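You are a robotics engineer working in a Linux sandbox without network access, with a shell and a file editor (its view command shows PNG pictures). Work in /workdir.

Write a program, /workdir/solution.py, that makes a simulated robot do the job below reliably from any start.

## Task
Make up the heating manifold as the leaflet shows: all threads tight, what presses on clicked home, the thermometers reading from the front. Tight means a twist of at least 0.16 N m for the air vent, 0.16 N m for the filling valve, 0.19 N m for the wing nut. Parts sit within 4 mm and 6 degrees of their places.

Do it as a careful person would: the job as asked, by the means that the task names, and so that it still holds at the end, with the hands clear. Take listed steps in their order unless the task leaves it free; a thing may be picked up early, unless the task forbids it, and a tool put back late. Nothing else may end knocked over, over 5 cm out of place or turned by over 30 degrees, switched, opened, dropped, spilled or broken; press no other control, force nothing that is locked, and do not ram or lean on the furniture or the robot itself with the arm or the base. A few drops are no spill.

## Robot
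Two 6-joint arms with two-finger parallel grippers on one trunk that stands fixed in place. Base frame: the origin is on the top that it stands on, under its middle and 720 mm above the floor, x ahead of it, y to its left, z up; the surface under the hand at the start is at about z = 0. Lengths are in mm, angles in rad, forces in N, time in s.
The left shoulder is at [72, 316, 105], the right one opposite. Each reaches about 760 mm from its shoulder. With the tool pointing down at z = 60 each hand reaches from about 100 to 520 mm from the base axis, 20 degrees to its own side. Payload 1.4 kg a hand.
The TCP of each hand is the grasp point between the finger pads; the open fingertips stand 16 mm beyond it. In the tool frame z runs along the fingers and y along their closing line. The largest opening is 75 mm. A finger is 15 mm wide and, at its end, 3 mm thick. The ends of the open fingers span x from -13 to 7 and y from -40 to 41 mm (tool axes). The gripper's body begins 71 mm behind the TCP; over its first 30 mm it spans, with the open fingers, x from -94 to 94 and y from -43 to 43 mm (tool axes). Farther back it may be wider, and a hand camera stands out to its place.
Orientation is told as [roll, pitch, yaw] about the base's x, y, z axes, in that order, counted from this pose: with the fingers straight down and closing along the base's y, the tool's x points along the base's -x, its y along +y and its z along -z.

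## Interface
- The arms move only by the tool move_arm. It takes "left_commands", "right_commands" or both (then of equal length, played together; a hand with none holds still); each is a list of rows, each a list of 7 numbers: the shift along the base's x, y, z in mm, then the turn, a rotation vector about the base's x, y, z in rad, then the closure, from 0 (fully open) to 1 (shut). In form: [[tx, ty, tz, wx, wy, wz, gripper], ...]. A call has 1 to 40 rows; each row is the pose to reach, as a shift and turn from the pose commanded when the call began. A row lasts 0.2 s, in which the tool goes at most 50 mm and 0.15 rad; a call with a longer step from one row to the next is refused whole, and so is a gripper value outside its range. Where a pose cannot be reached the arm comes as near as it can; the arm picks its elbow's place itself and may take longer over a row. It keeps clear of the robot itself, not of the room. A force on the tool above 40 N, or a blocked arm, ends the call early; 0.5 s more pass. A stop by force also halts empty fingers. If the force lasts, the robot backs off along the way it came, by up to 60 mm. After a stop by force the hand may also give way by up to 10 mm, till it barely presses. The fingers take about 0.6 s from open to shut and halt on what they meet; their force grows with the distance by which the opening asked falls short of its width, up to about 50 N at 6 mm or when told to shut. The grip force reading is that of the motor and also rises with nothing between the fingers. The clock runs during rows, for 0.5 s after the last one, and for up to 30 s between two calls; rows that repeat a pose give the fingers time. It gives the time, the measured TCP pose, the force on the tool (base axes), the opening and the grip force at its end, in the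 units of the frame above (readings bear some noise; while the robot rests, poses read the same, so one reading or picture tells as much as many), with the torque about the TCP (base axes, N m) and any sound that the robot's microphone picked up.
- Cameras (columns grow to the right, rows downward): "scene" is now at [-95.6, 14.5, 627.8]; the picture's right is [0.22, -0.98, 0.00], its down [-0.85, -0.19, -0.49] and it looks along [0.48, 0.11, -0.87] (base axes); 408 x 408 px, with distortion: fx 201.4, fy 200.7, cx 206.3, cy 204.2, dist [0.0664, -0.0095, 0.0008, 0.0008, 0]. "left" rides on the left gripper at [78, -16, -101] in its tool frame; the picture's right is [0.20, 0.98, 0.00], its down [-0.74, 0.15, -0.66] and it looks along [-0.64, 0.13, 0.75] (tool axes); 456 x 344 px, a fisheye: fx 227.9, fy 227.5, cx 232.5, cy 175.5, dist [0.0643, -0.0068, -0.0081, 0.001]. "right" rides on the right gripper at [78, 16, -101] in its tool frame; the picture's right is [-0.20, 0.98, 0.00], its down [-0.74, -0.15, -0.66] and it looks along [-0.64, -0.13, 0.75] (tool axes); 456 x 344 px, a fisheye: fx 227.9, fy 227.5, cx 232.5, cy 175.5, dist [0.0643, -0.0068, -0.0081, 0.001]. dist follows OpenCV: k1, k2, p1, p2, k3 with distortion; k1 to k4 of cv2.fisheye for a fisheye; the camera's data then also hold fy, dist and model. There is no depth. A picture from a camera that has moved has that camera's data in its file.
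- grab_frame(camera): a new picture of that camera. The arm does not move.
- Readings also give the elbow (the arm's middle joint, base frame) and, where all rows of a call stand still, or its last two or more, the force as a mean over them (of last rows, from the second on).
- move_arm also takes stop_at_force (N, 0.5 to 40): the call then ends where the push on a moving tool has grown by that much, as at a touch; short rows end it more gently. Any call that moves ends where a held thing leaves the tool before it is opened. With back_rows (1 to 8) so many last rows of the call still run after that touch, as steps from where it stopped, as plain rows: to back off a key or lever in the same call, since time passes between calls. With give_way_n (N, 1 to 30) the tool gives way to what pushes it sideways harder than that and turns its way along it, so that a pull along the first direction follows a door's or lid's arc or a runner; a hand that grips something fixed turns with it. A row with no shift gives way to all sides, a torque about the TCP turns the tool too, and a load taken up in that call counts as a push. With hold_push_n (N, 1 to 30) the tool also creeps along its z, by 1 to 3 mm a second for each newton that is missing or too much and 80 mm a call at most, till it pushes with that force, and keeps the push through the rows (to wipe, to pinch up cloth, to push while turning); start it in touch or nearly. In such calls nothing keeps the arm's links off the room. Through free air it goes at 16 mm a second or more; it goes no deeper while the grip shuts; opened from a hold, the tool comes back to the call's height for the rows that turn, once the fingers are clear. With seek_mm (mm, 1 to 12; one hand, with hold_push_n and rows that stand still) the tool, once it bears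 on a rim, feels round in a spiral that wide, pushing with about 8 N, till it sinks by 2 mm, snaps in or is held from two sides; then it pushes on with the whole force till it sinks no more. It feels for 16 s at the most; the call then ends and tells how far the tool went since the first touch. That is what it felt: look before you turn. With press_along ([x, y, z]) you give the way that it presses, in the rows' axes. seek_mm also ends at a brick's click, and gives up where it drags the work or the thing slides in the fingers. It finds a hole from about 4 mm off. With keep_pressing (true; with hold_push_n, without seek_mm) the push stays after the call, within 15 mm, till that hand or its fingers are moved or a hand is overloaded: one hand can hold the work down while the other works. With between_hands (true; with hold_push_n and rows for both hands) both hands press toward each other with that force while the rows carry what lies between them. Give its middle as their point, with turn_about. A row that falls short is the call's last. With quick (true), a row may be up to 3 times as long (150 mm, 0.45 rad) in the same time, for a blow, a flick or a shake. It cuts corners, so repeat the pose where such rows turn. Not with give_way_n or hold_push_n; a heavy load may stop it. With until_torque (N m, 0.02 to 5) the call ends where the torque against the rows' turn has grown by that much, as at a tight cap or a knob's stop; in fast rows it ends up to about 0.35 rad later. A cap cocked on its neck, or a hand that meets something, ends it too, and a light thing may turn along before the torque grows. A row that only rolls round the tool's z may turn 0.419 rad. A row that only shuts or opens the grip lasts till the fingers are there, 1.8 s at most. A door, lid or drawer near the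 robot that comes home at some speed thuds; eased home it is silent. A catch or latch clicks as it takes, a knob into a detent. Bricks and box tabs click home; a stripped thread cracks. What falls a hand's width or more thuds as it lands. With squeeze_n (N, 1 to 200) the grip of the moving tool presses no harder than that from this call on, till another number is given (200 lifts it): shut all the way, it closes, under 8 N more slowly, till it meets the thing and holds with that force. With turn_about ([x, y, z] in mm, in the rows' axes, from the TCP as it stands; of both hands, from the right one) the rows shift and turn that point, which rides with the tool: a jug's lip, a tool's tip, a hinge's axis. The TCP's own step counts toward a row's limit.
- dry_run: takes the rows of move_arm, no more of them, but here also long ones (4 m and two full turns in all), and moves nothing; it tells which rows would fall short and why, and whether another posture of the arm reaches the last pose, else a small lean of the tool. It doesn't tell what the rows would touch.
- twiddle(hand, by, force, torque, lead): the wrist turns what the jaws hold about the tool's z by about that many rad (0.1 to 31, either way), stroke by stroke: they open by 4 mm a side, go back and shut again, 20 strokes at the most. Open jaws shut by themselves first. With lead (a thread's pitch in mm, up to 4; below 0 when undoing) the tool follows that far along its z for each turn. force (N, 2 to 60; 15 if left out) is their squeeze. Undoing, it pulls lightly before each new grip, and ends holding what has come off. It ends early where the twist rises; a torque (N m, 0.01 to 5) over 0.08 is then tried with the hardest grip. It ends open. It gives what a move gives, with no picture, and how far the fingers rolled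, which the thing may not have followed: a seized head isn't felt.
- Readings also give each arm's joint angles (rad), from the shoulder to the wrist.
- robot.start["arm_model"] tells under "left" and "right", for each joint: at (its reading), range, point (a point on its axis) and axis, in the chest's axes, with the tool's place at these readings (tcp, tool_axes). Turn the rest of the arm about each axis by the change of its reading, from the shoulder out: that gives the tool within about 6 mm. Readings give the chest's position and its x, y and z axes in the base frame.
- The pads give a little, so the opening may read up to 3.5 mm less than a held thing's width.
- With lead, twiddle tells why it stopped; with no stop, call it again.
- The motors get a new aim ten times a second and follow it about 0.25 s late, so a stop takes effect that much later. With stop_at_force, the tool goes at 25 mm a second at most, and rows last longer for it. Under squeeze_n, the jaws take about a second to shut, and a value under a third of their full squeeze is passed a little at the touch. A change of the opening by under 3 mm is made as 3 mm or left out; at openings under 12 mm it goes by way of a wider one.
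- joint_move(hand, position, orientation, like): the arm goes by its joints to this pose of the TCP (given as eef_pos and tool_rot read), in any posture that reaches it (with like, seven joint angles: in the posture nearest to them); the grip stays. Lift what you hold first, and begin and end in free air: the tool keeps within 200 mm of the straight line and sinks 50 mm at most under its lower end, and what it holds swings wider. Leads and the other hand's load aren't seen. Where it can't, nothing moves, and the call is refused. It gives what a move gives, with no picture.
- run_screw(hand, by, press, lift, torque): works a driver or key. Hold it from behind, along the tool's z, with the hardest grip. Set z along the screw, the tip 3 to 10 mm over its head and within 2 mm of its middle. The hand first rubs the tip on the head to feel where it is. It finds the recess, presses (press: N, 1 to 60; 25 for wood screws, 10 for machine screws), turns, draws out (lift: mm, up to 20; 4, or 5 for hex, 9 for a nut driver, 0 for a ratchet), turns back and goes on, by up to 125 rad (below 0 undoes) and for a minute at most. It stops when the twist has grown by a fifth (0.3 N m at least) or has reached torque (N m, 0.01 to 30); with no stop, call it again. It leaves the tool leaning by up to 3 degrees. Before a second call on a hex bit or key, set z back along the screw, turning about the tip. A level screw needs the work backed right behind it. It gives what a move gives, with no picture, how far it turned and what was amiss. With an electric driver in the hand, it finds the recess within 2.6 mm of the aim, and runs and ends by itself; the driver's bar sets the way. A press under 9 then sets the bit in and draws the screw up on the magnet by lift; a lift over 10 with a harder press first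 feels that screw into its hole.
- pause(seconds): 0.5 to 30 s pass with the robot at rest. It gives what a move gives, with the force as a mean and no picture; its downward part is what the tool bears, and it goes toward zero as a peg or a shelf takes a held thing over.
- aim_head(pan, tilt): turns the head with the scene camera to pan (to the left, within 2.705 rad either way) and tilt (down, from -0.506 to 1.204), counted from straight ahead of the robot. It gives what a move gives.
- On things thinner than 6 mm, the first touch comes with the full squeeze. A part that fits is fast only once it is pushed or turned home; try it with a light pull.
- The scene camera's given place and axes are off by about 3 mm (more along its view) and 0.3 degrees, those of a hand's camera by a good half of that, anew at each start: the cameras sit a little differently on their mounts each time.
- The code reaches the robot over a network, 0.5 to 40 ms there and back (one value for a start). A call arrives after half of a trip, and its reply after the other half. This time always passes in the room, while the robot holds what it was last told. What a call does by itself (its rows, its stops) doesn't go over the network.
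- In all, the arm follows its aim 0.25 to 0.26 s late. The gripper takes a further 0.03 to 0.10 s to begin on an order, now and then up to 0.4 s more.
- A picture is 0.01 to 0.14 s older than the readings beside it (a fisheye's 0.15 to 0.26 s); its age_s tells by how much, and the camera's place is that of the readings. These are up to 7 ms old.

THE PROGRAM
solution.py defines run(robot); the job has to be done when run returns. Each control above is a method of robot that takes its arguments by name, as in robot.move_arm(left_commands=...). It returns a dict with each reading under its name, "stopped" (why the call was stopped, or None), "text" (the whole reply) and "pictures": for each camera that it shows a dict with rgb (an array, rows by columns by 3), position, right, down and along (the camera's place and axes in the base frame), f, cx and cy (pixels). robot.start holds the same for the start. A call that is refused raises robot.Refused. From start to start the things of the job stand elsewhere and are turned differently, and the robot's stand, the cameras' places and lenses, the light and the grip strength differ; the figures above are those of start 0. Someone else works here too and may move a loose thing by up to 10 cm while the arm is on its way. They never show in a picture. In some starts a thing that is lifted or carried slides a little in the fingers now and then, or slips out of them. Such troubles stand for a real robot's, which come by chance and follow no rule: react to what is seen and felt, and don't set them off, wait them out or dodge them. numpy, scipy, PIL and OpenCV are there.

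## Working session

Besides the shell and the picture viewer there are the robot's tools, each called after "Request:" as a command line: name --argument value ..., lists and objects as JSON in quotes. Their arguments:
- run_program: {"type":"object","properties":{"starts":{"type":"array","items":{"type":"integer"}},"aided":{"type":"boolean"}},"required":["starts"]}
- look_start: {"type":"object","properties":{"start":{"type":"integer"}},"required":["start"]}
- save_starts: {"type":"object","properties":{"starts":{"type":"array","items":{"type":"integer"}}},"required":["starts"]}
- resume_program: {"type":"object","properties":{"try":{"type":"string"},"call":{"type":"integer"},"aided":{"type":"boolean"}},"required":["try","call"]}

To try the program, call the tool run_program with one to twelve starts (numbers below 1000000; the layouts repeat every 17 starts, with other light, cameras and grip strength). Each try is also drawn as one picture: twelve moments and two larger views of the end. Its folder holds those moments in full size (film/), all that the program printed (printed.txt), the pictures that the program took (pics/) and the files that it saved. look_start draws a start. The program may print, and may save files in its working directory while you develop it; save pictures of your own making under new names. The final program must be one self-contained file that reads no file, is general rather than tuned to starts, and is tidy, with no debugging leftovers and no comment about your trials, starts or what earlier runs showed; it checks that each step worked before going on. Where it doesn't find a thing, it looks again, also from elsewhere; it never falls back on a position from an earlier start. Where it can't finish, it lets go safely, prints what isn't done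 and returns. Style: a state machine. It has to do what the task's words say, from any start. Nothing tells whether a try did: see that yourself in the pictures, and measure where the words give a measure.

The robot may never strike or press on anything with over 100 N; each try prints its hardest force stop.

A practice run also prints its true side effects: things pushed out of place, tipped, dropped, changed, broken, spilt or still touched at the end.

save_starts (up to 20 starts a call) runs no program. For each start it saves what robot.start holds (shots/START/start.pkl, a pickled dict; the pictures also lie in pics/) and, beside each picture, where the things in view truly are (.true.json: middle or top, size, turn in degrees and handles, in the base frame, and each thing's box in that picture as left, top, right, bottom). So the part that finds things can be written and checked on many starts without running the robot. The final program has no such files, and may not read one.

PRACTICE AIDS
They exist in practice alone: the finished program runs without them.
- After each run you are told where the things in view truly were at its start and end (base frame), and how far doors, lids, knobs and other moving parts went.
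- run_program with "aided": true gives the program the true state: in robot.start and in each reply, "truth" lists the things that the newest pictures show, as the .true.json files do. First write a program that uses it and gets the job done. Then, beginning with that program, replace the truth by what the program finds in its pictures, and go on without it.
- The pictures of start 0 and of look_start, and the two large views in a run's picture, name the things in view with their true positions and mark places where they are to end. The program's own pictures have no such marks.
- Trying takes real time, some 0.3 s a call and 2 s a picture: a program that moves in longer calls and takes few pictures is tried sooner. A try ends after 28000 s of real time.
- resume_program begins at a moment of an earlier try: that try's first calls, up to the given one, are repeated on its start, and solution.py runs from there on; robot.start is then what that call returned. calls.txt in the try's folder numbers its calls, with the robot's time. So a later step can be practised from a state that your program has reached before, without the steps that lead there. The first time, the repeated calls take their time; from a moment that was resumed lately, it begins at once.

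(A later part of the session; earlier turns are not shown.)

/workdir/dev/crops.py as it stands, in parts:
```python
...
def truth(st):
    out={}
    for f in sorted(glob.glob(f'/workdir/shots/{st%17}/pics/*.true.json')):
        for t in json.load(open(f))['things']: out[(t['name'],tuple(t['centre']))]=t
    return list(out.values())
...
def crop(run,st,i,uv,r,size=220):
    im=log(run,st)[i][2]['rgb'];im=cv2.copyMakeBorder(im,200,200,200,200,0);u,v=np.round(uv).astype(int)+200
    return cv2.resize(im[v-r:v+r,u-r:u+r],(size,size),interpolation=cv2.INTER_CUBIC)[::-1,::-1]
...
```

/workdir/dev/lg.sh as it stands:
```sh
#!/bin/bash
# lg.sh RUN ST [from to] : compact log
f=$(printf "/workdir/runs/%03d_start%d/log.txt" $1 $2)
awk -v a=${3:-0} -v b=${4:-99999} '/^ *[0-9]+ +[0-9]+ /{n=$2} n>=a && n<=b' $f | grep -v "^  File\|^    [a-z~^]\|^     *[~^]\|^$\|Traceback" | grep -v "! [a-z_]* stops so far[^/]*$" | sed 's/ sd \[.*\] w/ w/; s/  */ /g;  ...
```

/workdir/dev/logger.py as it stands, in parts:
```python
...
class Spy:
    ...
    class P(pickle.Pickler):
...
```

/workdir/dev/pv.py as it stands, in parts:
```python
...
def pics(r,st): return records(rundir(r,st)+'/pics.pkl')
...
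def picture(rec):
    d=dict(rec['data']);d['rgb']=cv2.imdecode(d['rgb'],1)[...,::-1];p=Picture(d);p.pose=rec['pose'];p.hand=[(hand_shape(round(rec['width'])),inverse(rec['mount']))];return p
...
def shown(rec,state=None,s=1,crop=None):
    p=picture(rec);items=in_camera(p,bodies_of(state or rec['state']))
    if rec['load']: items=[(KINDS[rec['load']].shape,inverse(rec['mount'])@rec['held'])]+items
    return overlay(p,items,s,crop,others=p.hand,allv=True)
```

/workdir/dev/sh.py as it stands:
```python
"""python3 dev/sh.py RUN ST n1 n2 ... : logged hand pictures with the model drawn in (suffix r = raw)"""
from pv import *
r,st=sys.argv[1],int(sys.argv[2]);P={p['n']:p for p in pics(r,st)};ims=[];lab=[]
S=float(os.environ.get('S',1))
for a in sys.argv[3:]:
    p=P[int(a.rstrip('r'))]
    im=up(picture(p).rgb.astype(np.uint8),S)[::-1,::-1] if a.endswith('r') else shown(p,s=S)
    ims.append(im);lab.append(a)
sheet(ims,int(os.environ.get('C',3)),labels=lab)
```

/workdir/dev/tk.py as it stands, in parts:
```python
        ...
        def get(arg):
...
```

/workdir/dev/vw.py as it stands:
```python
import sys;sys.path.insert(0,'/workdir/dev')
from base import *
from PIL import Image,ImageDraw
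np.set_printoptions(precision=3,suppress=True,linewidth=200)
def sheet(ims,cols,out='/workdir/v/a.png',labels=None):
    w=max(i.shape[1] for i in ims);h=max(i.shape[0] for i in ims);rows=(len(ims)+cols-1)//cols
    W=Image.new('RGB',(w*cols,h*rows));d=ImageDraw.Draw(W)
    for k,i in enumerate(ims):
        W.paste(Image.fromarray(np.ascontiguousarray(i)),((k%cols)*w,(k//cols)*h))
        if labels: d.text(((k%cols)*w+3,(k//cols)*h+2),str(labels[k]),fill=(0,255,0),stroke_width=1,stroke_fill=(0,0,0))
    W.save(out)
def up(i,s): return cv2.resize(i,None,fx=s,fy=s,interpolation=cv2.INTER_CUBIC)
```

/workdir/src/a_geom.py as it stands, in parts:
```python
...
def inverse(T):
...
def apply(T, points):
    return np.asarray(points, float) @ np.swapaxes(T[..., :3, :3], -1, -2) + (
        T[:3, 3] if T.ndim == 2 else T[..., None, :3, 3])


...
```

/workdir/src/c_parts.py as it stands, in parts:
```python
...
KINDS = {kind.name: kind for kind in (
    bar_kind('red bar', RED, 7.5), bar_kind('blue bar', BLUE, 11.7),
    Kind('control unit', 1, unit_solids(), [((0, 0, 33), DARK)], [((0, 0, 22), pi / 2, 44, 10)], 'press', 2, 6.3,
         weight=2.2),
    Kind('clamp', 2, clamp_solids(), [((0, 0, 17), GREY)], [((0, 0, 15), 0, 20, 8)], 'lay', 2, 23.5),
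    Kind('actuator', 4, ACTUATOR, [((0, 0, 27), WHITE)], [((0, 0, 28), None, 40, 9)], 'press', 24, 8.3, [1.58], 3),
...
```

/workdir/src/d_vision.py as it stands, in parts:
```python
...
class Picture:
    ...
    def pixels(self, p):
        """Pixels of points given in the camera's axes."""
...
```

```bash
cd /workdir; W=190 dev/lg.sh 16 3 160 190 | cut -c1-190; echo ...; W=190 dev/lg.sh 16 3 515 700 | grep -v "STATE\|checkpoint"; cd dev; python3 -c "
from crops import *
for t in truth(3):
    if 'nut' in t['name']: print({k:v for k,v in t.items() if k!='box'})"
```

```text
 309 160 hold flow meter sup .962 first .962 n 37.1 moved [0.3 0.3 0.2|-.003 .002 .000] w 26.9
 309 160 STATE set_down
 312 163 hold flow meter sup 1 first 1 n 40.4 moved [-.039 .015 -.005 -0 -.001 0] w 26.9
 318 166 set down flow meter miss [-1.4 -1.7 -0.0|-.004 .004 -.013] above -.126 F 0.86 lean 0
 321 169 remeasure control unit q .496 first .496 hidden False n 179 moved [0.9 -4.8 0.7|.003 -.008 -.013]
 321 169 remeasure flow meter q .932 first .932 hidden False n 58.5 moved [0.4 0.2 -1.4|.004 -.004 -.046]
 321 169 STATE clear
 321 169 CLEAR wing nut [416 -218 8.95] 6.81
 321 169 STATE pick
 328 172 remeasure actuator q .248 first .248 hidden False n 27.4 moved [6.4 2.1 1.3|.002 -.002 .048]
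 328 172 remeasure wing nut q .369 first .369 hidden False n 38.7 moved [9.8 1.5 -0.0|.047 .039 .015]
 332 174 remeasure wing nut q .237 first .237 hidden False n 28.8 moved [1.5 -1.5 1.2|-.001 .000 .059]
 338 178 grip wing nut above -.019 off [-0.2 1.7 -0.0|-.014 .028 .000] width 41.8 of 44 loose False
 341 180 hold wing nut sup .591 first 0.42 n 33.6 moved [-6.6 0.1 8.4|-.008 .055 .008] w 41.8
 341 180 STATE set_down
 346 183 hold wing nut sup .676 first .676 n 39.8 moved [2.0 -0.0 1.1|.014 -.012 -.015] w 41.8
 350 185 ! move_arm stopped in row 4 (left hand): the held thing left the tool; the commanded pose is now the measured one
 350 185 TROUBLE the left arm was stopped (stopped in row 4 (left hand): the held thing left the tool; the commanded pose is now the measured one)
 350 185 STATE recover
 353 188 STATE clear
 353 188 STATE choose
 353 188 checkpoint 188
 353 188 PLAN control unit [460 383 17.2] merit .949 left cost 1.91 final True tilt .531
 353 188 STATE pick
...
 874 528 PLAN right wing nut [364 -401 11.4] merit .226 right cost .132 final True tilt 0
 878 531 remeasure actuator q .607 first .607 hidden True n 18.2 moved [1.4 1.8 0.0|-.000 .000 -.024]
 878 531 remeasure actuator q 0.86 first 0.86 hidden False n 100 moved [1.0 1.7 -0.1|-.002 -.002 .000]
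 878 531 remeasure wing nut q .286 first .286 hidden False n 26 moved [2.7 -1.8 -0.5|-.000 .020 .022]
 882 533 remeasure wing nut q .169 first .169 hidden False n 29.3 moved [1.3 -4.1 0.1|-.001 .001 .013]
 886 536 grip wing nut above -.866 off [-2.3 1.7 -0.8|.021 -.003 -.017] width 42.5 of 44 loose False
 889 538 hold wing nut sup .427 first .427 n 25.2 moved [0.7 -0.0 0.3|.001 .020 -.044] w 42.5
 894 541 hold wing nut sup 0.67 first 0.67 n 28.4 moved [0.7 -0.1 0.3|.001 .010 .010] w 42.5
 894 541 manifold sup .778 n 732 off [0.1 0.9 -1.1|-.004 .001 .005]
 894 541 SEEN [4.9 -1.3 44.3|.063 -.097 -.021] view 2.02
 897 543 hold wing nut sup .678 first .678 n 31.7 moved [0.2 -0.1 -0.3|.000 .009 .006] w 42.5
 897 543 manifold sup .777 n 710 off [0.1 -0.2 -1.4|-.001 .004 .002]
 897 543 SEEN [7.9 -0.3 26.2|.031 -.063 -.087] view 2.02
 912 549 steered [-2.9 0.9 0.0|-.032 .040 .468] from [-7.5 0.6 0.0|-.017 .040 .087]
 912 550 hold wing nut sup .892 first .892 n 48.2 moved [.173 -.018 -.101 .001 .013 -.077] w 42.5
 912 550 manifold sup .753 n 557 off [-1.3 0.6 -0.1|-.000 -.003 .006]
 912 550 SEEN [5.9 -1.4 40.5|.065 -.093 -.396] view 1.6
 926 556 steered [-1.4 1.5 0.0|-.035 .040 .620] from [-5.4 1.9 0.0|-.022 .044 .396]
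 926 557 hold wing nut sup .822 first .822 n 39.7 moved [.056 .053 .174 -0 0.01 -.009] w 42.5
 926 557 manifold sup .722 n 574 off [-1.0 -0.2 -0.3|-.002 -.001 .001]
 926 557 SEEN [2.4 -0.3 46.1|.087 -.102 -.607] view 1.38
 940 563 steered [-4.3 2.2 0.0|-.013 .024 .509] from [-2.1 0.7 0.0|-.027 .047 .607]
 946 565 lowered [6.7 -5.6 17.0|.006 -.018 -.520] F 4.75
 946 566 hold wing nut sup .755 first .755 n 39.4 moved [-.008 .138 .034 -.001 -.004 .021] w 42.5
 946 566 manifold sup .695 n 456 off [0.3 -0.5 -1.2|-.001 -.003 .003]
 946 566 SEEN [6.1 -5.2 18.2|.007 -.012 -.543] view 1.56
 951 568 hold wing nut sup .738 first .738 n 33.7 moved [0.08 .001 -.191 -.001 .002 -.022] w 42.5
 951 568 manifold sup .701 n 447 off [-0.3 -0.5 -1.0|.001 -.002 .004]
 951 568 SEEN [10.1 -7.6 24.8|.021 -.026 -.531] view 1.53
 966 574 steered [-2.2 1.0 0.0|-.017 .005 .855] from [-9.7 7.8 0.0|-.005 .009 .531]
 966 575 hold wing nut sup .755 first .628 n 26 moved [2.5 0.1 -6.0|-.000 -.151 -.026] w 42.5
 966 575 manifold sup .729 n 541 off [-1.7 -0.3 -1.6|-.002 .003 .004]
 966 575 SEEN [3.5 -3.7 40.1|.203 .001 -.823] view 1.2
 984 581 steered [-0.6 0.9 0.0|-.019 .000 .568] from [-3.0 4.2 0.0|-.151 -.040 .829]
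 984 582 hold wing nut sup .662 first .662 n 32.6 moved [-0.01 0.09 -.045 .002 -.001 -0.02] w 42.5
 984 582 manifold sup .727 n 484 off [-0.8 0.1 -1.3|-.003 -.004 .006]
 984 582 SEEN [0.8 -0.8 50.7|.094 -.055 -.548] view 1.38
 993 588 steered [-1.7 0.6 0.0|-.025 -.001 .570] from [-0.5 1.2 0.0|-.023 -.007 .550]
 999 590 lowered [4.3 -3.5 24.2|.018 .000 -.578] F 8.31
 999 591 hold wing nut sup .588 first .588 n 29.4 moved [.023 -.063 -.024 -.001 -.003 .007] w 42.5
 999 591 manifold sup .729 n 406 off [-0.5 -0.4 -1.6|-.001 -.002 .003]
 999 591 SEEN [4.9 -2.6 25.0|.018 .001 -.580] view 1.43
1002 593 hold wing nut sup .805 first .805 n 38 moved [-0.4 0.5 1.2|.006 -.003 -.051] w 42.5
1002 593 manifold sup .714 n 413 off [-0.5 -0.9 -0.4|.000 .000 .002]
1002 593 SEEN [7.9 -4.9 25.8|.029 -.003 -.540] view 1.41
1014 599 steered [-1.9 1.5 0.0|-.019 .005 .676] from [-7.5 4.0 0.0|-.010 -.015 .541]
1014 600 hold wing nut sup .734 first .734 n 33.6 moved [-0.3 0.2 0.5|-.002 -.003 .011] w 42.5
1014 600 manifold sup .693 n 420 off [-2.4 0.5 -1.3|-.004 -.001 .006]
1014 600 SEEN [4.5 -4.0 27.8|.051 -.023 -.689] view 1.25
1031 606 steered [-7.7 -0.6 0.0|-.015 .019 .642] from [-4.0 3.2 0.0|-.026 .003 .690]
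1031 607 hold wing nut sup .784 first .784 n 33.8 moved [-0.0 -0.2 -0.0|-.000 -.003 .010] w 42.5
1031 607 manifold sup .665 n 397 off [-2.3 0.5 -0.7|-.001 -.002 .005]
1031 607 SEEN [9.4 0.1 33.4|.052 -.045 -.651] view 1.27
1048 613 steered [-7.6 -0.7 0.0|-.021 .022 .692] from [-8.9 -0.8 0.0|-.016 .016 .651]
1053 615 lowered [9.9 -2.1 23.0|.022 -.027 -.700] F 7.7
1053 616 hold wing nut sup .736 first .736 n 30.5 moved [-0.4 0.1 0.5|.000 -.005 -.002] w 42.5
1053 616 manifold sup .671 n 388 off [0.3 -0.9 -1.0|-.002 -.006 -.000]
1053 616 SEEN [8.5 -0.7 22.9|.028 -.023 -.691] view 1.24
1058 618 hold wing nut sup 0.79 first 0.79 n 33.3 moved [-.114 -.172 .106 .002 -.004 -.005] w 42.5
1058 618 manifold sup .709 n 429 off [-0.0 -1.4 -0.3|-.000 .004 -.000]
1058 618 SEEN [10.6 -3.8 25.7|.036 -.036 -.698] view 1.23
1070 624 steered [-7.7 -0.4 0.0|-.022 .024 .685] from [-9.5 5.1 0.0|-.016 .020 .698]
1070 625 hold wing nut sup .754 first .754 n 29.8 moved [-0.16 .063 .168 .002 .006 -.015] w 42.5
1070 625 manifold sup .711 n 436 off [-2.2 0.5 -1.3|-.002 .004 .005]
1070 625 SEEN [10.8 -0.5 25.9|.038 -.040 -.676] view 1.24
1083 631 steered [-8.7 -0.2 0.0|-.019 .024 .671] from [-9.8 1.8 0.0|-.017 .024 .676]
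1083 632 hold wing nut sup .832 first .832 n 32.8 moved [-.003 -.063 .197 .001 .007 -.003] w 42.5
1083 632 manifold sup .718 n 433 off [-2.1 1.3 -1.3|-.002 -.003 .006]
1083 632 SEEN [10.8 0.8 26.3|.035 -.037 -.670] view 1.24
1095 638 steered [-9.2 -0.6 0.0|-.017 .021 .669] from [-9.7 0.5 0.0|-.014 .020 .670]
1099 640 lowered [12.4 -1.0 19.3|.023 -.029 -.676] F 5.67
1099 641 hold wing nut sup .744 first .744 n 29.7 moved [-.125 -.117 -.006 -.001 -.002 .015] w 42.5
1099 641 manifold sup .703 n 440 off [0.0 -1.0 -1.1|-.002 -.002 -.001]
1099 641 SEEN [12.0 1.2 19.2|.024 -.029 -.683] view 1.25
1101 643 hold wing nut sup .787 first .787 n 32.4 moved [-0.0 -0.2 0.2|-.002 -.004 .025] w 42.5
1101 643 manifold sup .672 n 424 off [-0.4 -1.3 -0.4|-.000 .008 -.000]
1101 643 SEEN [14.0 -2.1 23.5|.037 -.045 -.720] view 1.23
1120 649 steered [-8.6 -1.2 0.0|-.030 .050 .838] from [-14.9 2.1 0.0|-.021 .033 .720]
1120 650 hold wing nut sup .791 first .791 n 29 moved [-.158 .138 .055 -.004 0 .021] w 42.5
1120 650 manifold sup .718 n 473 off [-1.0 -1.6 -1.1|-.002 .009 .000]
1120 650 SEEN [8.8 1.5 24.6|.049 -.061 -.860] view 1.09
1134 656 steered [-11.5 -3.2 0.0|-.030 .041 .789] from [-9.7 -1.4 0.0|-.030 .048 .860]
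1134 657 hold wing nut sup .791 first .791 n 30.6 moved [-.017 .077 .091 -.004 .003 .027] w 42.5
1134 657 manifold sup .703 n 469 off [-2.4 0.5 -0.9|-.001 .010 .005]
1134 657 SEEN [12.4 1.0 25.2|.046 -.055 -.820] view 1.17
1148 663 steered [-12.1 -4.1 0.0|-.026 .043 .814] from [-13.2 -0.9 0.0|-.025 .041 .820]
1154 666 lowered [12.9 2.1 4.2|.006 -.023 -.824] F 3.46
1154 667 hold wing nut sup .569 first .569 n 24.4 moved [0.1 -0.2 -0.5|-.000 .002 .010] w 42.5
1154 667 manifold sup .712 n 431 off [-0.3 -1.5 -1.1|-.005 .004 -.002]
1154 667 SEEN [12.9 3.7 4.6|.009 -.020 -.827] view 1.21
1154 667 stroke 0 of -0.1 lag/M w 42.5 
1156 669 hold wing nut sup .623 first .623 n 25.6 moved [0.14 -.054 -.159 -0 -0 .004] w 42.5
1156 669 manifold sup .724 n 440 off [0.1 -1.1 -0.4|-.002 .002 -.002]
1156 669 SEEN [13.1 3.7 4.8|.011 -.018 -.831] view 1.21
1156 669 turned 0 above 4.8 tight False
1171 677 regrip back 0.06 tilt 0.39 [1.8 -5.9 -2.1|.006 .059 .008] w 7
1171 677 TROUBLE the fingers did not close on the wing nut as they should
1175 681 manifold sup .706 n 657 off [1.2 -0.1 -0.5|.002 -.004 .008]
1175 681 seated wing nut sup .234 n 12.6 off [-1.3 -1.9 20.8|.006 -.010 -.832]
1181 685 END ['right wing nut', 'left wing nut'] setbacks 5
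{'name': 'wing nut', 'centre': [409.0, -220.0, 9.0], 'size': [19.0, 44.0, 23.0], 'yaw': 142.0, 'tilt': 90, 'foot_top_z': [0.0, 19.0]}
{'name': 'wing nut', 'centre': [360.0, -403.0, 9.0], 'size': [19.0, 44.0, 23.0], 'yaw': 37.0, 'tilt': 90, 'foot_top_z': [0.0, 19.0]}
```

```bash
cd /workdir; cat dev/pv.py; cat src/d_vision.py
```

```text
"""helpers to read a run's logged pictures"""
from tk import *
def records(f):
    f=open(f,'rb');out=[]
    while True:
        try: out.append(pickle.load(f))
        except Exception: return out
def rundir(r,st): return f'/workdir/v/f{st}' if r=='f' else f'/workdir/runs/{int(r):03d}_start{st}'
def pics(r,st): return records(rundir(r,st)+'/pics.pkl')
def calls(r,st): return records(rundir(r,st)+'/calls.pkl')
def picture(rec):
    d=dict(rec['data']);d['rgb']=cv2.imdecode(d['rgb'],1)[...,::-1];p=Picture(d);p.pose=rec['pose'];p.hand=[(hand_shape(round(rec['width'])),inverse(rec['mount']))];return p
PLATE=Shape(plate_solids(),4)
def bodies_of(state,parts=True):
    B=[Body(PLATE,state['plate']),Body(LEAFLET,state['leaflet'])]
    for n,T,m,place,held in state['parts'] if parts else []:
        if not held: b=Body(KINDS[n].shape,T,KINDS[n],m);b.place=place;B.append(b)
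    return B
def shown(rec,state=None,s=1,crop=None):
    p=picture(rec);items=in_camera(p,bodies_of(state or rec['state']))
    if rec['load']: items=[(KINDS[rec['load']].shape,inverse(rec['mount'])@rec['held'])]+items
    return overlay(p,items,s,crop,others=p.hand,allv=True)
# --------------------------------------------------------------------------------------------- vision


class Picture:
    """One camera picture with its lens model and, per pixel, how well it suits each colour."""

    def __init__(self, data):
        self.rgb = np.ascontiguousarray(data['rgb'], np.float32)
        self.fisheye = data.get('model') == 'fisheye'
        self.focal = np.array([data['f'], data.get('fy', data['f'])])
        self.middle = np.array([data['cx'], data['cy']])
        self.dist = np.r_[np.asarray(data.get('dist', []), float), np.zeros(5)]
        u, _, vt = np.linalg.svd(np.array([data['right'], data['down'], data['along']], float).T)
        self.pose = pose(data['position'], u @ vt)
        self.size = np.array(self.rgb.shape[1::-1])
        self.hand, self.arm, self.q, self.opening = [], None, None, None
        self.suits = self._colours()

    def update(self):
        """For a hand's camera: takes its true pose, and that of the hand before it, from what is known of the arm."""
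        self.pose = self.arm.tool(self.q) @ self.arm.mount
        self.hand = [(hand_shape(round(self.opening)), inverse(self.arm.mount))]

    def _colours(self):
        r, g, b = np.log(cv2.GaussianBlur(self.rgb, (0, 0), 0.6) + 8).transpose(2, 0, 1)
        u, v, light = r - g, b - g, (r + g + b) / 3
        wood = (u > 0.07) & (u < 0.32) & (v < -0.06) & (v > -0.36) & (light > 4.4) & (r < 5.55)
        usual = np.median(np.c_[u[wood], v[wood], light[wood]], 0) if wood.sum() > 1500 else (0.17, -0.17, 5.0)
        clipped, yellow = ramp(r, 5.53, 5.56), ramp(v / usual[1], 0.2, 0.5)
        u, v, level = u - usual[0] + 0.17, v - usual[1] - 0.17, usual[2]
        red = ramp(u + 0.35 * np.minimum(v, 0), 0.25, 0.45)
        blue = ramp(v - u, 0.35, 0.6)
        brass = ramp(-v, 0.33, 0.52) * (1 - red)
        plain = np.clip(1 - red - blue - brass, 0, 1)
        warm, dim = np.maximum(ramp(u - v, 0.14, 0.27), clipped * yellow), ramp(level - light, 0.35, 0.7)
        neutral = plain * (1 - warm)
        suits = np.zeros(self.rgb.shape[:2] + (ANY + 1,), np.float32)
        for colour, value in ((WOOD, plain * warm), (RED, red), (BLUE, blue), (BRASS, brass), (STEEL, neutral),
                              (GREY, neutral), (WHITE, neutral * (1 - 0.6 * dim)), (HAND, plain * dim), (HOLE, 0.7),
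                              (DARK, neutral * ramp(level - light, 0.1, 0.45))):
            suits[..., colour] = value
        return suits

    def pixels(self, p):
        """Pixels of points given in the camera's axes."""
        d, x, y, z = self.dist, p[..., 0], p[..., 1], p[..., 2]
        if self.fisheye:
            r = np.hypot(x, y) + 1e-9
            a = np.minimum(np.arctan2(r, z), 1.5)
            s = a * a
            k = a * (1 + s * (d[0] + s * (d[1] + s * (d[2] + s * d[3])))) / r
            x, y = x * k, y * k
        else:
            z = np.maximum(z, 0.45 * np.hypot(x, y))
            x, y = x / z, y / z
            s = x * x + y * y
            k = 1 + s * (d[0] + s * (d[1] + s * d[4]))
            x, y = (x * k + 2 * d[2] * x * y + d[3] * (s + 2 * x * x), y * k + d[2] * (s + 2 * y * y) + 2 * d[3] * x * y)
        return np.stack([x, y], -1) * self.focal + self.middle

    def rays(self, uv):
        """Unit rays, in the camera's axes, through the given pixels."""
        goal = (np.asarray(uv, float) - self.middle) / self.focal
        guess = goal.copy()
        for _ in range(6):
            if self.fisheye:
                a = np.linalg.norm(guess, axis=-1, keepdims=True) + 1e-9
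                ray = np.concatenate([guess * np.sin(a) / a, np.cos(a)], -1)
            else:
                ray = unit(np.concatenate([guess, np.ones_like(guess[..., :1])], -1))
            guess += 0.87 * (goal - (self.pixels(ray) - self.middle) / self.focal)
        return ray

    def inside(self, uv, rim=3):
        ok = np.all((uv > rim) & (uv < self.size - 1 - rim), -1)
        return ok & (np.linalg.norm(uv - self.size / 2, axis=-1) < 246 - rim) if self.fisheye else ok

    def suit(self, uv, colour):
        x, y = (np.clip(np.rint(uv[..., k]).astype(int), 0, self.size[k] - 1) for k in (0, 1))
        return self.suits[y, x, colour]

    def colour_at(self, uv):
        grid = np.ascontiguousarray(uv, np.float32)
        return cv2.remap(self.rgb, grid[..., 0], grid[..., 1], cv2.INTER_LINEAR, borderMode=cv2.BORDER_REPLICATE)


def first_hit(bodies, rays):
    """Depth and colour of what each ray from the camera meets first; bodies are (shape, pose in the camera)."""
    depth, colour = np.full(len(rays), np.inf), np.full(len(rays), -1)
    for shape, T in bodies:
        d, solid = shape.cast(inverse(T)[:3, 3], rays @ T[:3, :3])
        nearer = d < depth
        depth[nearer], colour[nearer] = d[nearer], shape.colour[solid[nearer]]
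    return depth, colour


def outline(picture, shape, T, others, ground):
    """The edge points of a shape at T (camera axes) that should show, with the colours inside and outside."""
    point, along, face_a, face_b, solid = shape.edges()
    sight = point - inverse(T)[:3, 3]
    a, b = (face_a * sight).sum(1), (face_b * sight).sum(1)
    index = np.nonzero(a * b < 0)[0]
    p = apply(T, point[index])
    uv = picture.pixels(p)
    tangent = picture.pixels(p + 0.2 * along[index] @ T[:3, :3].T) - uv
    normal = unit(tangent[:, ::-1] * (1, -1))
    outward = unit(np.cross(p, along[index] @ T[:3, :3].T))
    outward *= np.sign((outward * ((face_a + face_b)[index] @ T[:3, :3].T)).sum(1))[:, None]
    normal *= np.sign((normal * (picture.pixels(p + 0.2 * outward) - uv)).sum(1))[:, None]
    reach = np.linalg.norm(p, axis=1)
    density = np.linalg.norm(tangent, axis=1) / 0.2 * shape.spacing
    keep = picture.inside(uv) & (density > 0.25)
    index, p, normal, outward, reach, density = (v[keep] for v in (index, p, normal, outward, reach, density))
    bodies, step = [(shape, T)] + others, outward * (reach / picture.focal[0])[:, None]
    depth, colour = first_hit(bodies, unit(np.concatenate([p - 0.3 * step, p + 0.6 * step, p - 2.2 * step, p + 2.2 * step])))
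    depth, colour = depth.reshape(4, -1), colour.reshape(4, -1)
    own = shape.colour[solid[index]]
    colour[colour < 0] = ground
    keep = ((colour[0] == own) & (depth[0] > reach - 6) & (depth[1] > reach - 4) & (colour[1] != own)
            & (colour[2] == own) & (colour[3] == colour[1]) & (colour[1] != HAND))
    return index[keep], normal[keep], own[keep], colour[1][keep], np.minimum(density[keep] / 3, 1)


def find_edges(picture, uv, normal, inner, outer, span):
    """Along each normal, the offset (pixels) and quality of the colour step that suits the two colours best."""
    offsets = np.arange(-span - 2, span + 2.1, 0.5)
    line = uv[:, None] + offsets[None, :, None] * normal[:, None]
    side = (normal[:, ::-1] * (1, -1))[:, None]
    rgb = (picture.colour_at(line - side) + picture.colour_at(line) + picture.colour_at(line + side)) / 3
    slope = np.linalg.norm(rgb[:, 4:] - rgb[:, :-4], axis=2) + np.linalg.norm(rgb[:, 3:-1] - rgb[:, 1:-3], axis=2)
    left, mid, right = slope[:, 1:-3], slope[:, 2:-2], slope[:, 3:-1]
    a, b = picture.suit(line, inner[:, None]), picture.suit(line, outer[:, None])
    evidence = np.clip(np.maximum(a[:, :-8] - a[:, 8:], b[:, 8:] - b[:, :-8]), 0, 1)
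    evidence = (0.15 + evidence) * (0.3 + 0.7 * a[:, :-8]) / 1.15
    quality = (mid >= left) * (mid > right) * evidence * mid / (mid + 40)
    centres = offsets[4:-4]
    best = np.argmax(quality * np.exp(-0.5 * (centres / (0.7 * span)) ** 2), 1)
    rows = np.arange(len(uv))
    left, mid, right = left[rows, best], mid[rows, best], right[rows, best]
    fine = 0.25 * (right - left) / np.maximum(2 * mid - left - right, 1e-6)
    return centres[best] + np.clip(fine, -0.25, 0.25) + 0.15, quality[rows, best]


class Fit:
    """A fitted pose, its covariance, and the share of the model's edges that were found on it."""

    def __init__(self, T, cov, support, count):
        self.pose, self.cov, self.support, self.count = T, cov, support, count


def fit_edges(picture, shape, T, prior, others=(), ground=WOOD, spans=(10, 6, 4, 2.5, 2), anchor=None):
    """Fits the pose T (camera axes) of a shape to the picture's edges.

    prior is the information matrix of the step from anchor to the result. others only hide edges or lie behind them.
    """
    anchor = T if anchor is None else anchor
    fit = Fit(T, np.linalg.inv(prior), 0.0, 0)
    for span in spans:
        index, normal, inner, outer, density = outline(picture, shape, T, list(others), ground)
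        if len(index) < 6:
            return Fit(T, fit.cov, 0.0, 0)
        point = shape.edges()[0][index]
        uv = picture.pixels(apply(T, point))
        offset, quality = find_edges(picture, uv, normal, inner, outer, span)
        found = uv + normal * offset[:, None]
        for scale in (0.6 * span, 0.4 * span, 0.25 * span, 0.25 * span):
            p = apply(T, point)
            uv = picture.pixels(p)
            miss = ((found - uv) * normal).sum(1)
            rate = np.stack([((picture.pixels(p + 0.1 * e) - uv) * normal).sum(1) / 0.1 for e in np.eye(3)], 1)
            J = np.c_[rate, np.cross(p - T[:3, 3], rate)]
            weight = density * quality / (1 + (miss / scale) ** 2) ** 2 / max(0.5, 0.3 * span) ** 2
            cov = np.linalg.inv(J.T @ (J * weight[:, None]) + prior)
            T = nudged(T, cov @ (J.T @ (weight * miss) - prior @ difference(T, anchor)))
        good = (np.abs(miss) < 1.0) & (quality > 0.08)
        fit = Fit(T, cov, float(density @ good / density.sum()), float(density @ good))
        fit.edges = index, normal, found, quality * density, inner, outer
    return fit


def fit_widely(picture, shape, starts, prior, others, spans, anchor=None, enough=0.85):
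    """The best of the fits from several poses; the first is kept unless another is clearly better."""
    best = None
    for T in starts:
        fit = fit_edges(picture, shape, T, prior, others, spans=spans, anchor=anchor)
        if best is None or fit.support * fit.count > 1.15 * best.support * best.count:
            best = fit
        if best.support > enough and best.count > 30:
            break
    return best


def information(spread, R=np.eye(3), lever=(0, 0, 0)):
    """Information matrix of a pose whose six spreads are given in the axes R, for the point lever from its origin."""
    B = np.kron(np.eye(2), R.T)
    B[:3, 3:] = R.T @ np.cross(lever, np.eye(3))
    return B.T @ np.diag(1 / np.asarray(spread, float) ** 2) @ B
```

```bash
cd /workdir; S=1.3 C=3 python3 dev/sh.py 16 3 172r 174r 180r 531r 533r 550r
```

```text
(no output)
```

View /workdir/v/a.png

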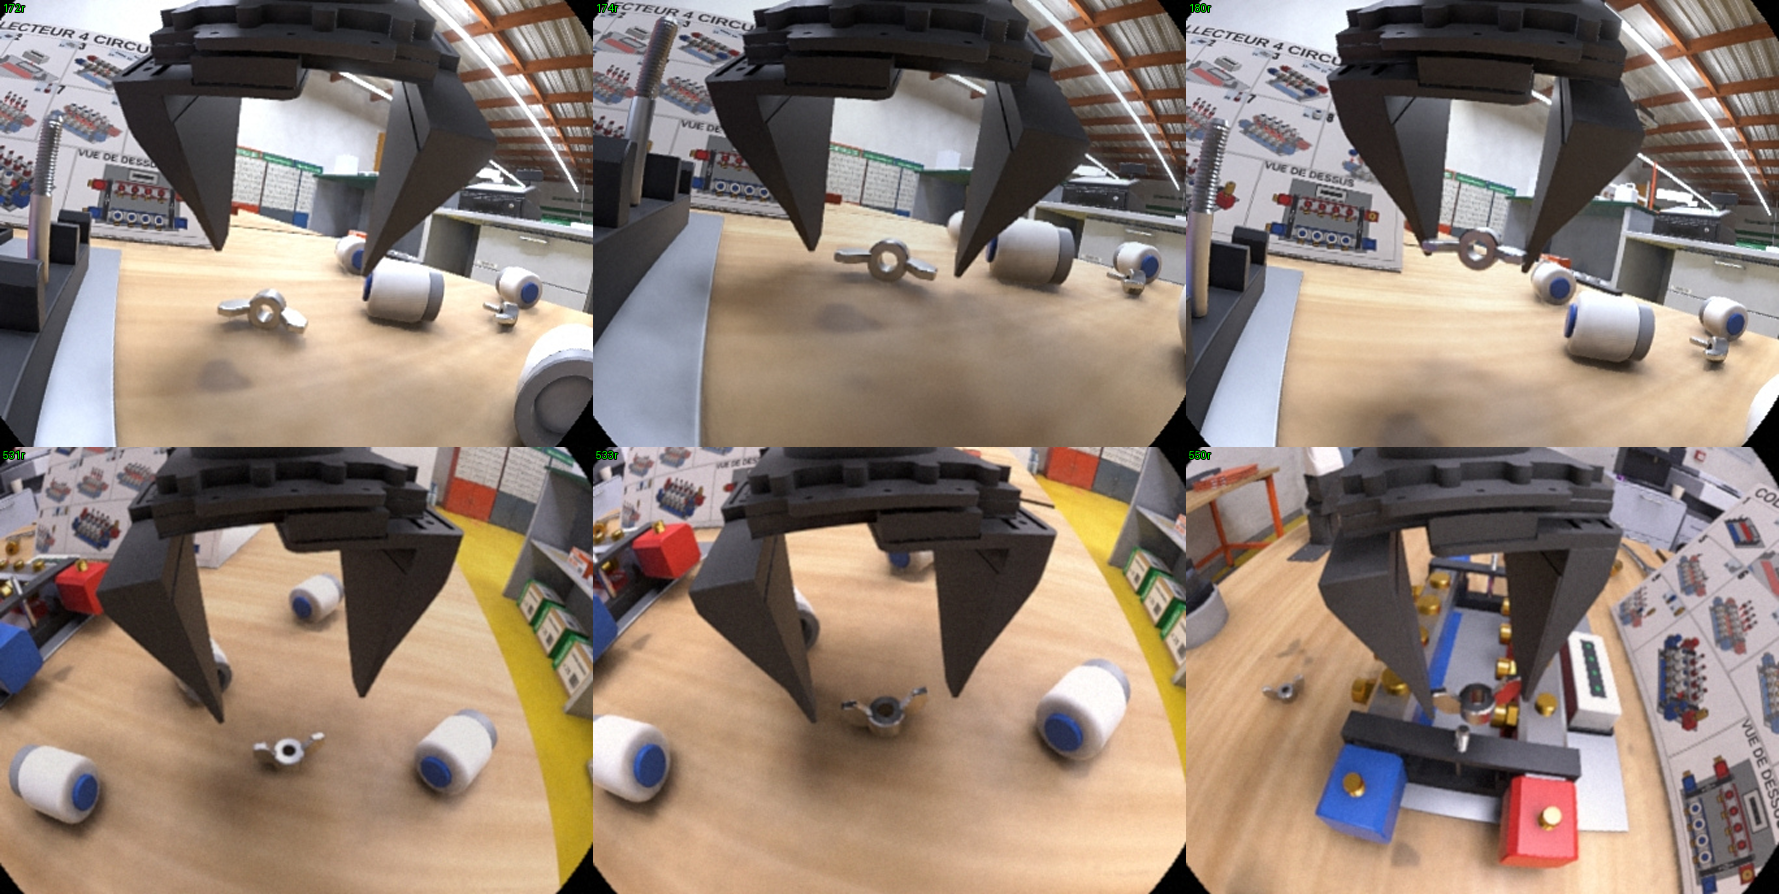

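```bash
cd /workdir; cat dev/tk.py | head -60; cat > dev/zoom.py <<'E'
"""zoom.py RUN ST kindword n1 n2 ... : crop round the (held or nearest) part, raw and with the model"""
from pv import *
r,st,word=sys.argv[1],int(sys.argv[2]),sys.argv[3];P=pics(r,st);ims=[];lab=[];H=int(os.environ.get('H',50));S=int(os.environ.get('S',3))
for a in sys.argv[4:]:
    i=next(i for i,p in enumerate(P) if p['n']==int(a));p=P[i];nx=P[min(i+1,len(P)-1)];pic=picture(p)
    if p['load']:
        rec=dict(p,held=nx['held'] if nx['load'] else p['held']);c=apply(inverse(p['mount'])@rec['held'],KINDS[p['load']].middle);state=p['state']
    else:
        rec=p;state=nx['state']
        c=min((apply(inverse(p['pose'])@T,KINDS[n].middle) for n,T,*_ in state['parts'] if word in n),key=length)
        state=dict(state,parts=[(n,T,m,pl,False) for n,T,m,pl,h in state['parts']])
    u,v=pic.pixels(c).astype(int);u=int(np.clip(u,H+15,441-H));v=int(np.clip(v,H,344-H));crop=(u-H-15,v-H,u+H+15,v+H)
    ims+=[up(pic.rgb[crop[1]:crop[3],crop[0]:crop[2]].astype(np.uint8),S)[::-1,::-1],shown(rec,state,S,crop)];lab+=[a,a]
sheet(ims,int(os.environ.get('C',4)),labels=lab)
E
cd dev; python3 zoom.py 16 3 nut 172 174 180 183 531 533 538 550; W=190 ./lg.sh 16 3 188 527 | grep -i "nut" | head -40
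```

```text
import sys,glob,pickle,time,json,os
sys.path.insert(0,'/workdir/dev')
from vw import sheet,up
import numpy as np
np.set_printoptions(precision=3,suppress=True,linewidth=220)
def log(*a): pass
for _f in sorted(glob.glob('/workdir/src/*.py')): exec(compile(open(_f).read(),_f,'exec'))
def overlay(pic,items,s=3,crop=None,flip=True,others=(),ground=WOOD,allv=False):
    im=up(pic.rgb.astype(np.uint8),s).copy();UV=[]
    for sh,T in items:
        oth=[x for x in items if x[0] is not sh or x[1] is not T]+list(others)
        if allv:
            point,along,fa,fb,solid=sh.edges();sg=point-inverse(T)[:3,3];idx=np.nonzero((fa*sg).sum(1)*(fb*sg).sum(1)<0)[0]
            p=apply(T,point[idx]);d,_=first_hit([(sh,T)]+oth,unit(p));idx=idx[d>np.linalg.norm(p,axis=1)-1.5]
        else: idx=outline(pic,sh,T,oth,ground)[0]
        uv=pic.pixels(apply(T,sh.edges()[0][idx]));UV.append(uv)
        for u,v in (uv+0.5)*s-0.5: cv2.circle(im,(int(round(u)),int(round(v))),1 if s>2 else 0,(0,255,0),-1)
    if crop is not None:
        if np.isscalar(crop):
            c=pic.pixels(apply(items[0][1],items[0][0].corners.mean(0)));crop=(c[0]-crop,c[1]-crop,c[0]+crop,c[1]+crop)
        x0,y0,x1,y1=[int(v) for v in crop];P=400
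        im=cv2.copyMakeBorder(im,P*s,P*s,P*s,P*s,cv2.BORDER_CONSTANT)[(y0+P)*s:(y1+P)*s,(x0+P)*s:(x1+P)*s]
    return im[::-1,::-1] if flip and pic.fisheye else im
def bundle(make,P,free,views,iters=3,span=2.5,spacing=2.0,verbose=True,ground=WOOD,pstd=3.0):
    """views: list of dict(pic,T,prior,others,anchor)"""
    P=dict(P);P0=dict(P)
    for it in range(iters):
        cache={}
        def get(arg):
            if arg not in cache:
                mk=(lambda Q:make(Q)) if arg is None else (lambda Q:make(Q,*arg))
                sh=Shape(mk(P),spacing);E=sh.edges();D=[]
                for k in free:
                    Q=dict(P);Q[k]+=1e-5;e=Shape(mk(Q),spacing).edges()[0]
                    if len(e)!=len(E[0]): Q[k]-=2e-5;e=Shape(mk(Q),spacing).edges()[0];D.append((E[0]-e)/1e-5 if len(e)==len(E[0]) else 0*E[0])
                    else: D.append((e-E[0])/1e-5)
                cache[arg]=sh,E,np.array(D)
            return cache[arg]
        n=len(free);H=np.eye(n)/pstd**2;g=np.array([P0[k]-P[k] for k in free])/pstd**2;res=[]
        for v in views:
            sh,E,D=get(v.get('arg'));pic=v['pic'];sp=span if it==iters-1 or span<3 else span
            f=fit_edges(pic,sh,v['T'],v['prior'],v.get('others',()),v.get('ground',ground),spans=(sp,sp),anchor=v.get('anchor'));v['T']=T=f.pose;v['fit']=f
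            if f.count<6: continue
            idx,normal,found,q,inner,outer=f.edges
            p=apply(T,E[0][idx]);uv=pic.pixels(p);miss=((found-uv)*normal).sum(1)
            rate=np.stack([((pic.pixels(p+0.1*e)-uv)*normal).sum(1)/0.1 for e in np.eye(3)],1)
            J=np.c_[rate,np.cross(p-T[:3,3],rate)];K=np.einsum('knj,nj->nk',D[:,idx],rate@T[:3,:3])
            w=q/(1+(miss/(0.4*sp))**2)**2/0.25
            A=np.linalg.inv(J.T@(J*w[:,None])+v['prior']);B=K.T@(J*w[:,None]);gj=J.T@(w*miss)-v['prior']@difference(T,v.get('anchor',T))
            H+=K.T@(K*w[:,None])-B@A@B.T;g+=K.T@(w*miss)-B@A@gj;res.append(np.c_[miss,q,inner,outer])
        C=np.linalg.inv(H);d=C@g
        for k,x in zip(free,d): P[k]+=x
    res=np.vstack(res)
    if verbose:
        print(', '.join(f'{k}={P[k]:.2f}({s:.2f})' for k,s in zip(free,np.sqrt(np.diag(C)))))
        for a,b in sorted({(int(a),int(b)) for a,b in res[:,2:]}):
            m=res[(res[:,2]==a)&(res[:,3]==b)&(res[:,1]>0.1),0]
            if len(m)>30: print('  %d/%d n=%d med %.2f mad %.2f;'%(a,b,len(m),np.median(m),1.48*np.median(np.abs(m-np.median(m)))),end='')
        print()
    return P
 565 337 remeasure wing nut q .562 first .562 hidden False n 31.4 moved [0.6 -0.6 -1.2|.077 -.007 .010]
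 696 415 PLAN right wing nut [367 -402 8.95] merit .836 right cost 9.89 final False tilt .262
 704 418 remeasure wing nut q .578 first .578 hidden False n 39.4 moved [-1.7 1.8 0.4|-.005 .016 -.035]
 707 420 remeasure wing nut q .579 first .579 hidden False n 46.9 moved [0.0 -0.5 -0.7|.026 -.022 -.022]
 713 424 grip wing nut above 1.76 off [-6.5 -0.0 -0.0|.027 -.012 .008] width 42.5 of 44 loose False
 716 426 hold wing nut sup .638 first .638 n 39 moved [1.6 -0.2 1.5|-.012 -.005 .000] w 42.5
 719 429 hold wing nut sup .459 first .393 n 26.9 moved [-0.5 0.1 0.0|-.036 -.099 -.010] w 42.5
 725 432 set down wing nut miss [0.6 -1.8 0.0|-.019 -.012 -.019] above 1.89 F 4.95 lean .524
 728 435 remeasure wing nut q .095 first .095 hidden False n 31.3 moved [-9.3 -4.2 -0.1|.000 .010 -.092]
 728 435 PLAN right wing nut [377 -399 11.4] merit .836 right cost .132 final True tilt 0
 731 438 remeasure wing nut q .271 first .271 hidden False n 27.7 moved [-11.9 -4.4 -0.3|.000 .030 -.110]
 731 438 TROUBLE the wing nut is not where it was
 731 438 PLAN right wing nut [738 346 11.4] merit .551 left cost 10.4 final False tilt .916
 740 443 remeasure wing nut q .134 first .134 hidden False n 19.1 moved [23.1 -4.0 1.8|-.002 -.015 .273]
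 740 443 TROUBLE the wing nut is not where it was
 740 443 NO PLAN right wing nut []
 746 446 NO PLAN right wing nut [array([76.859, 375.158, 8.945]), array([742.698, 430.11 , 8.133])]
```

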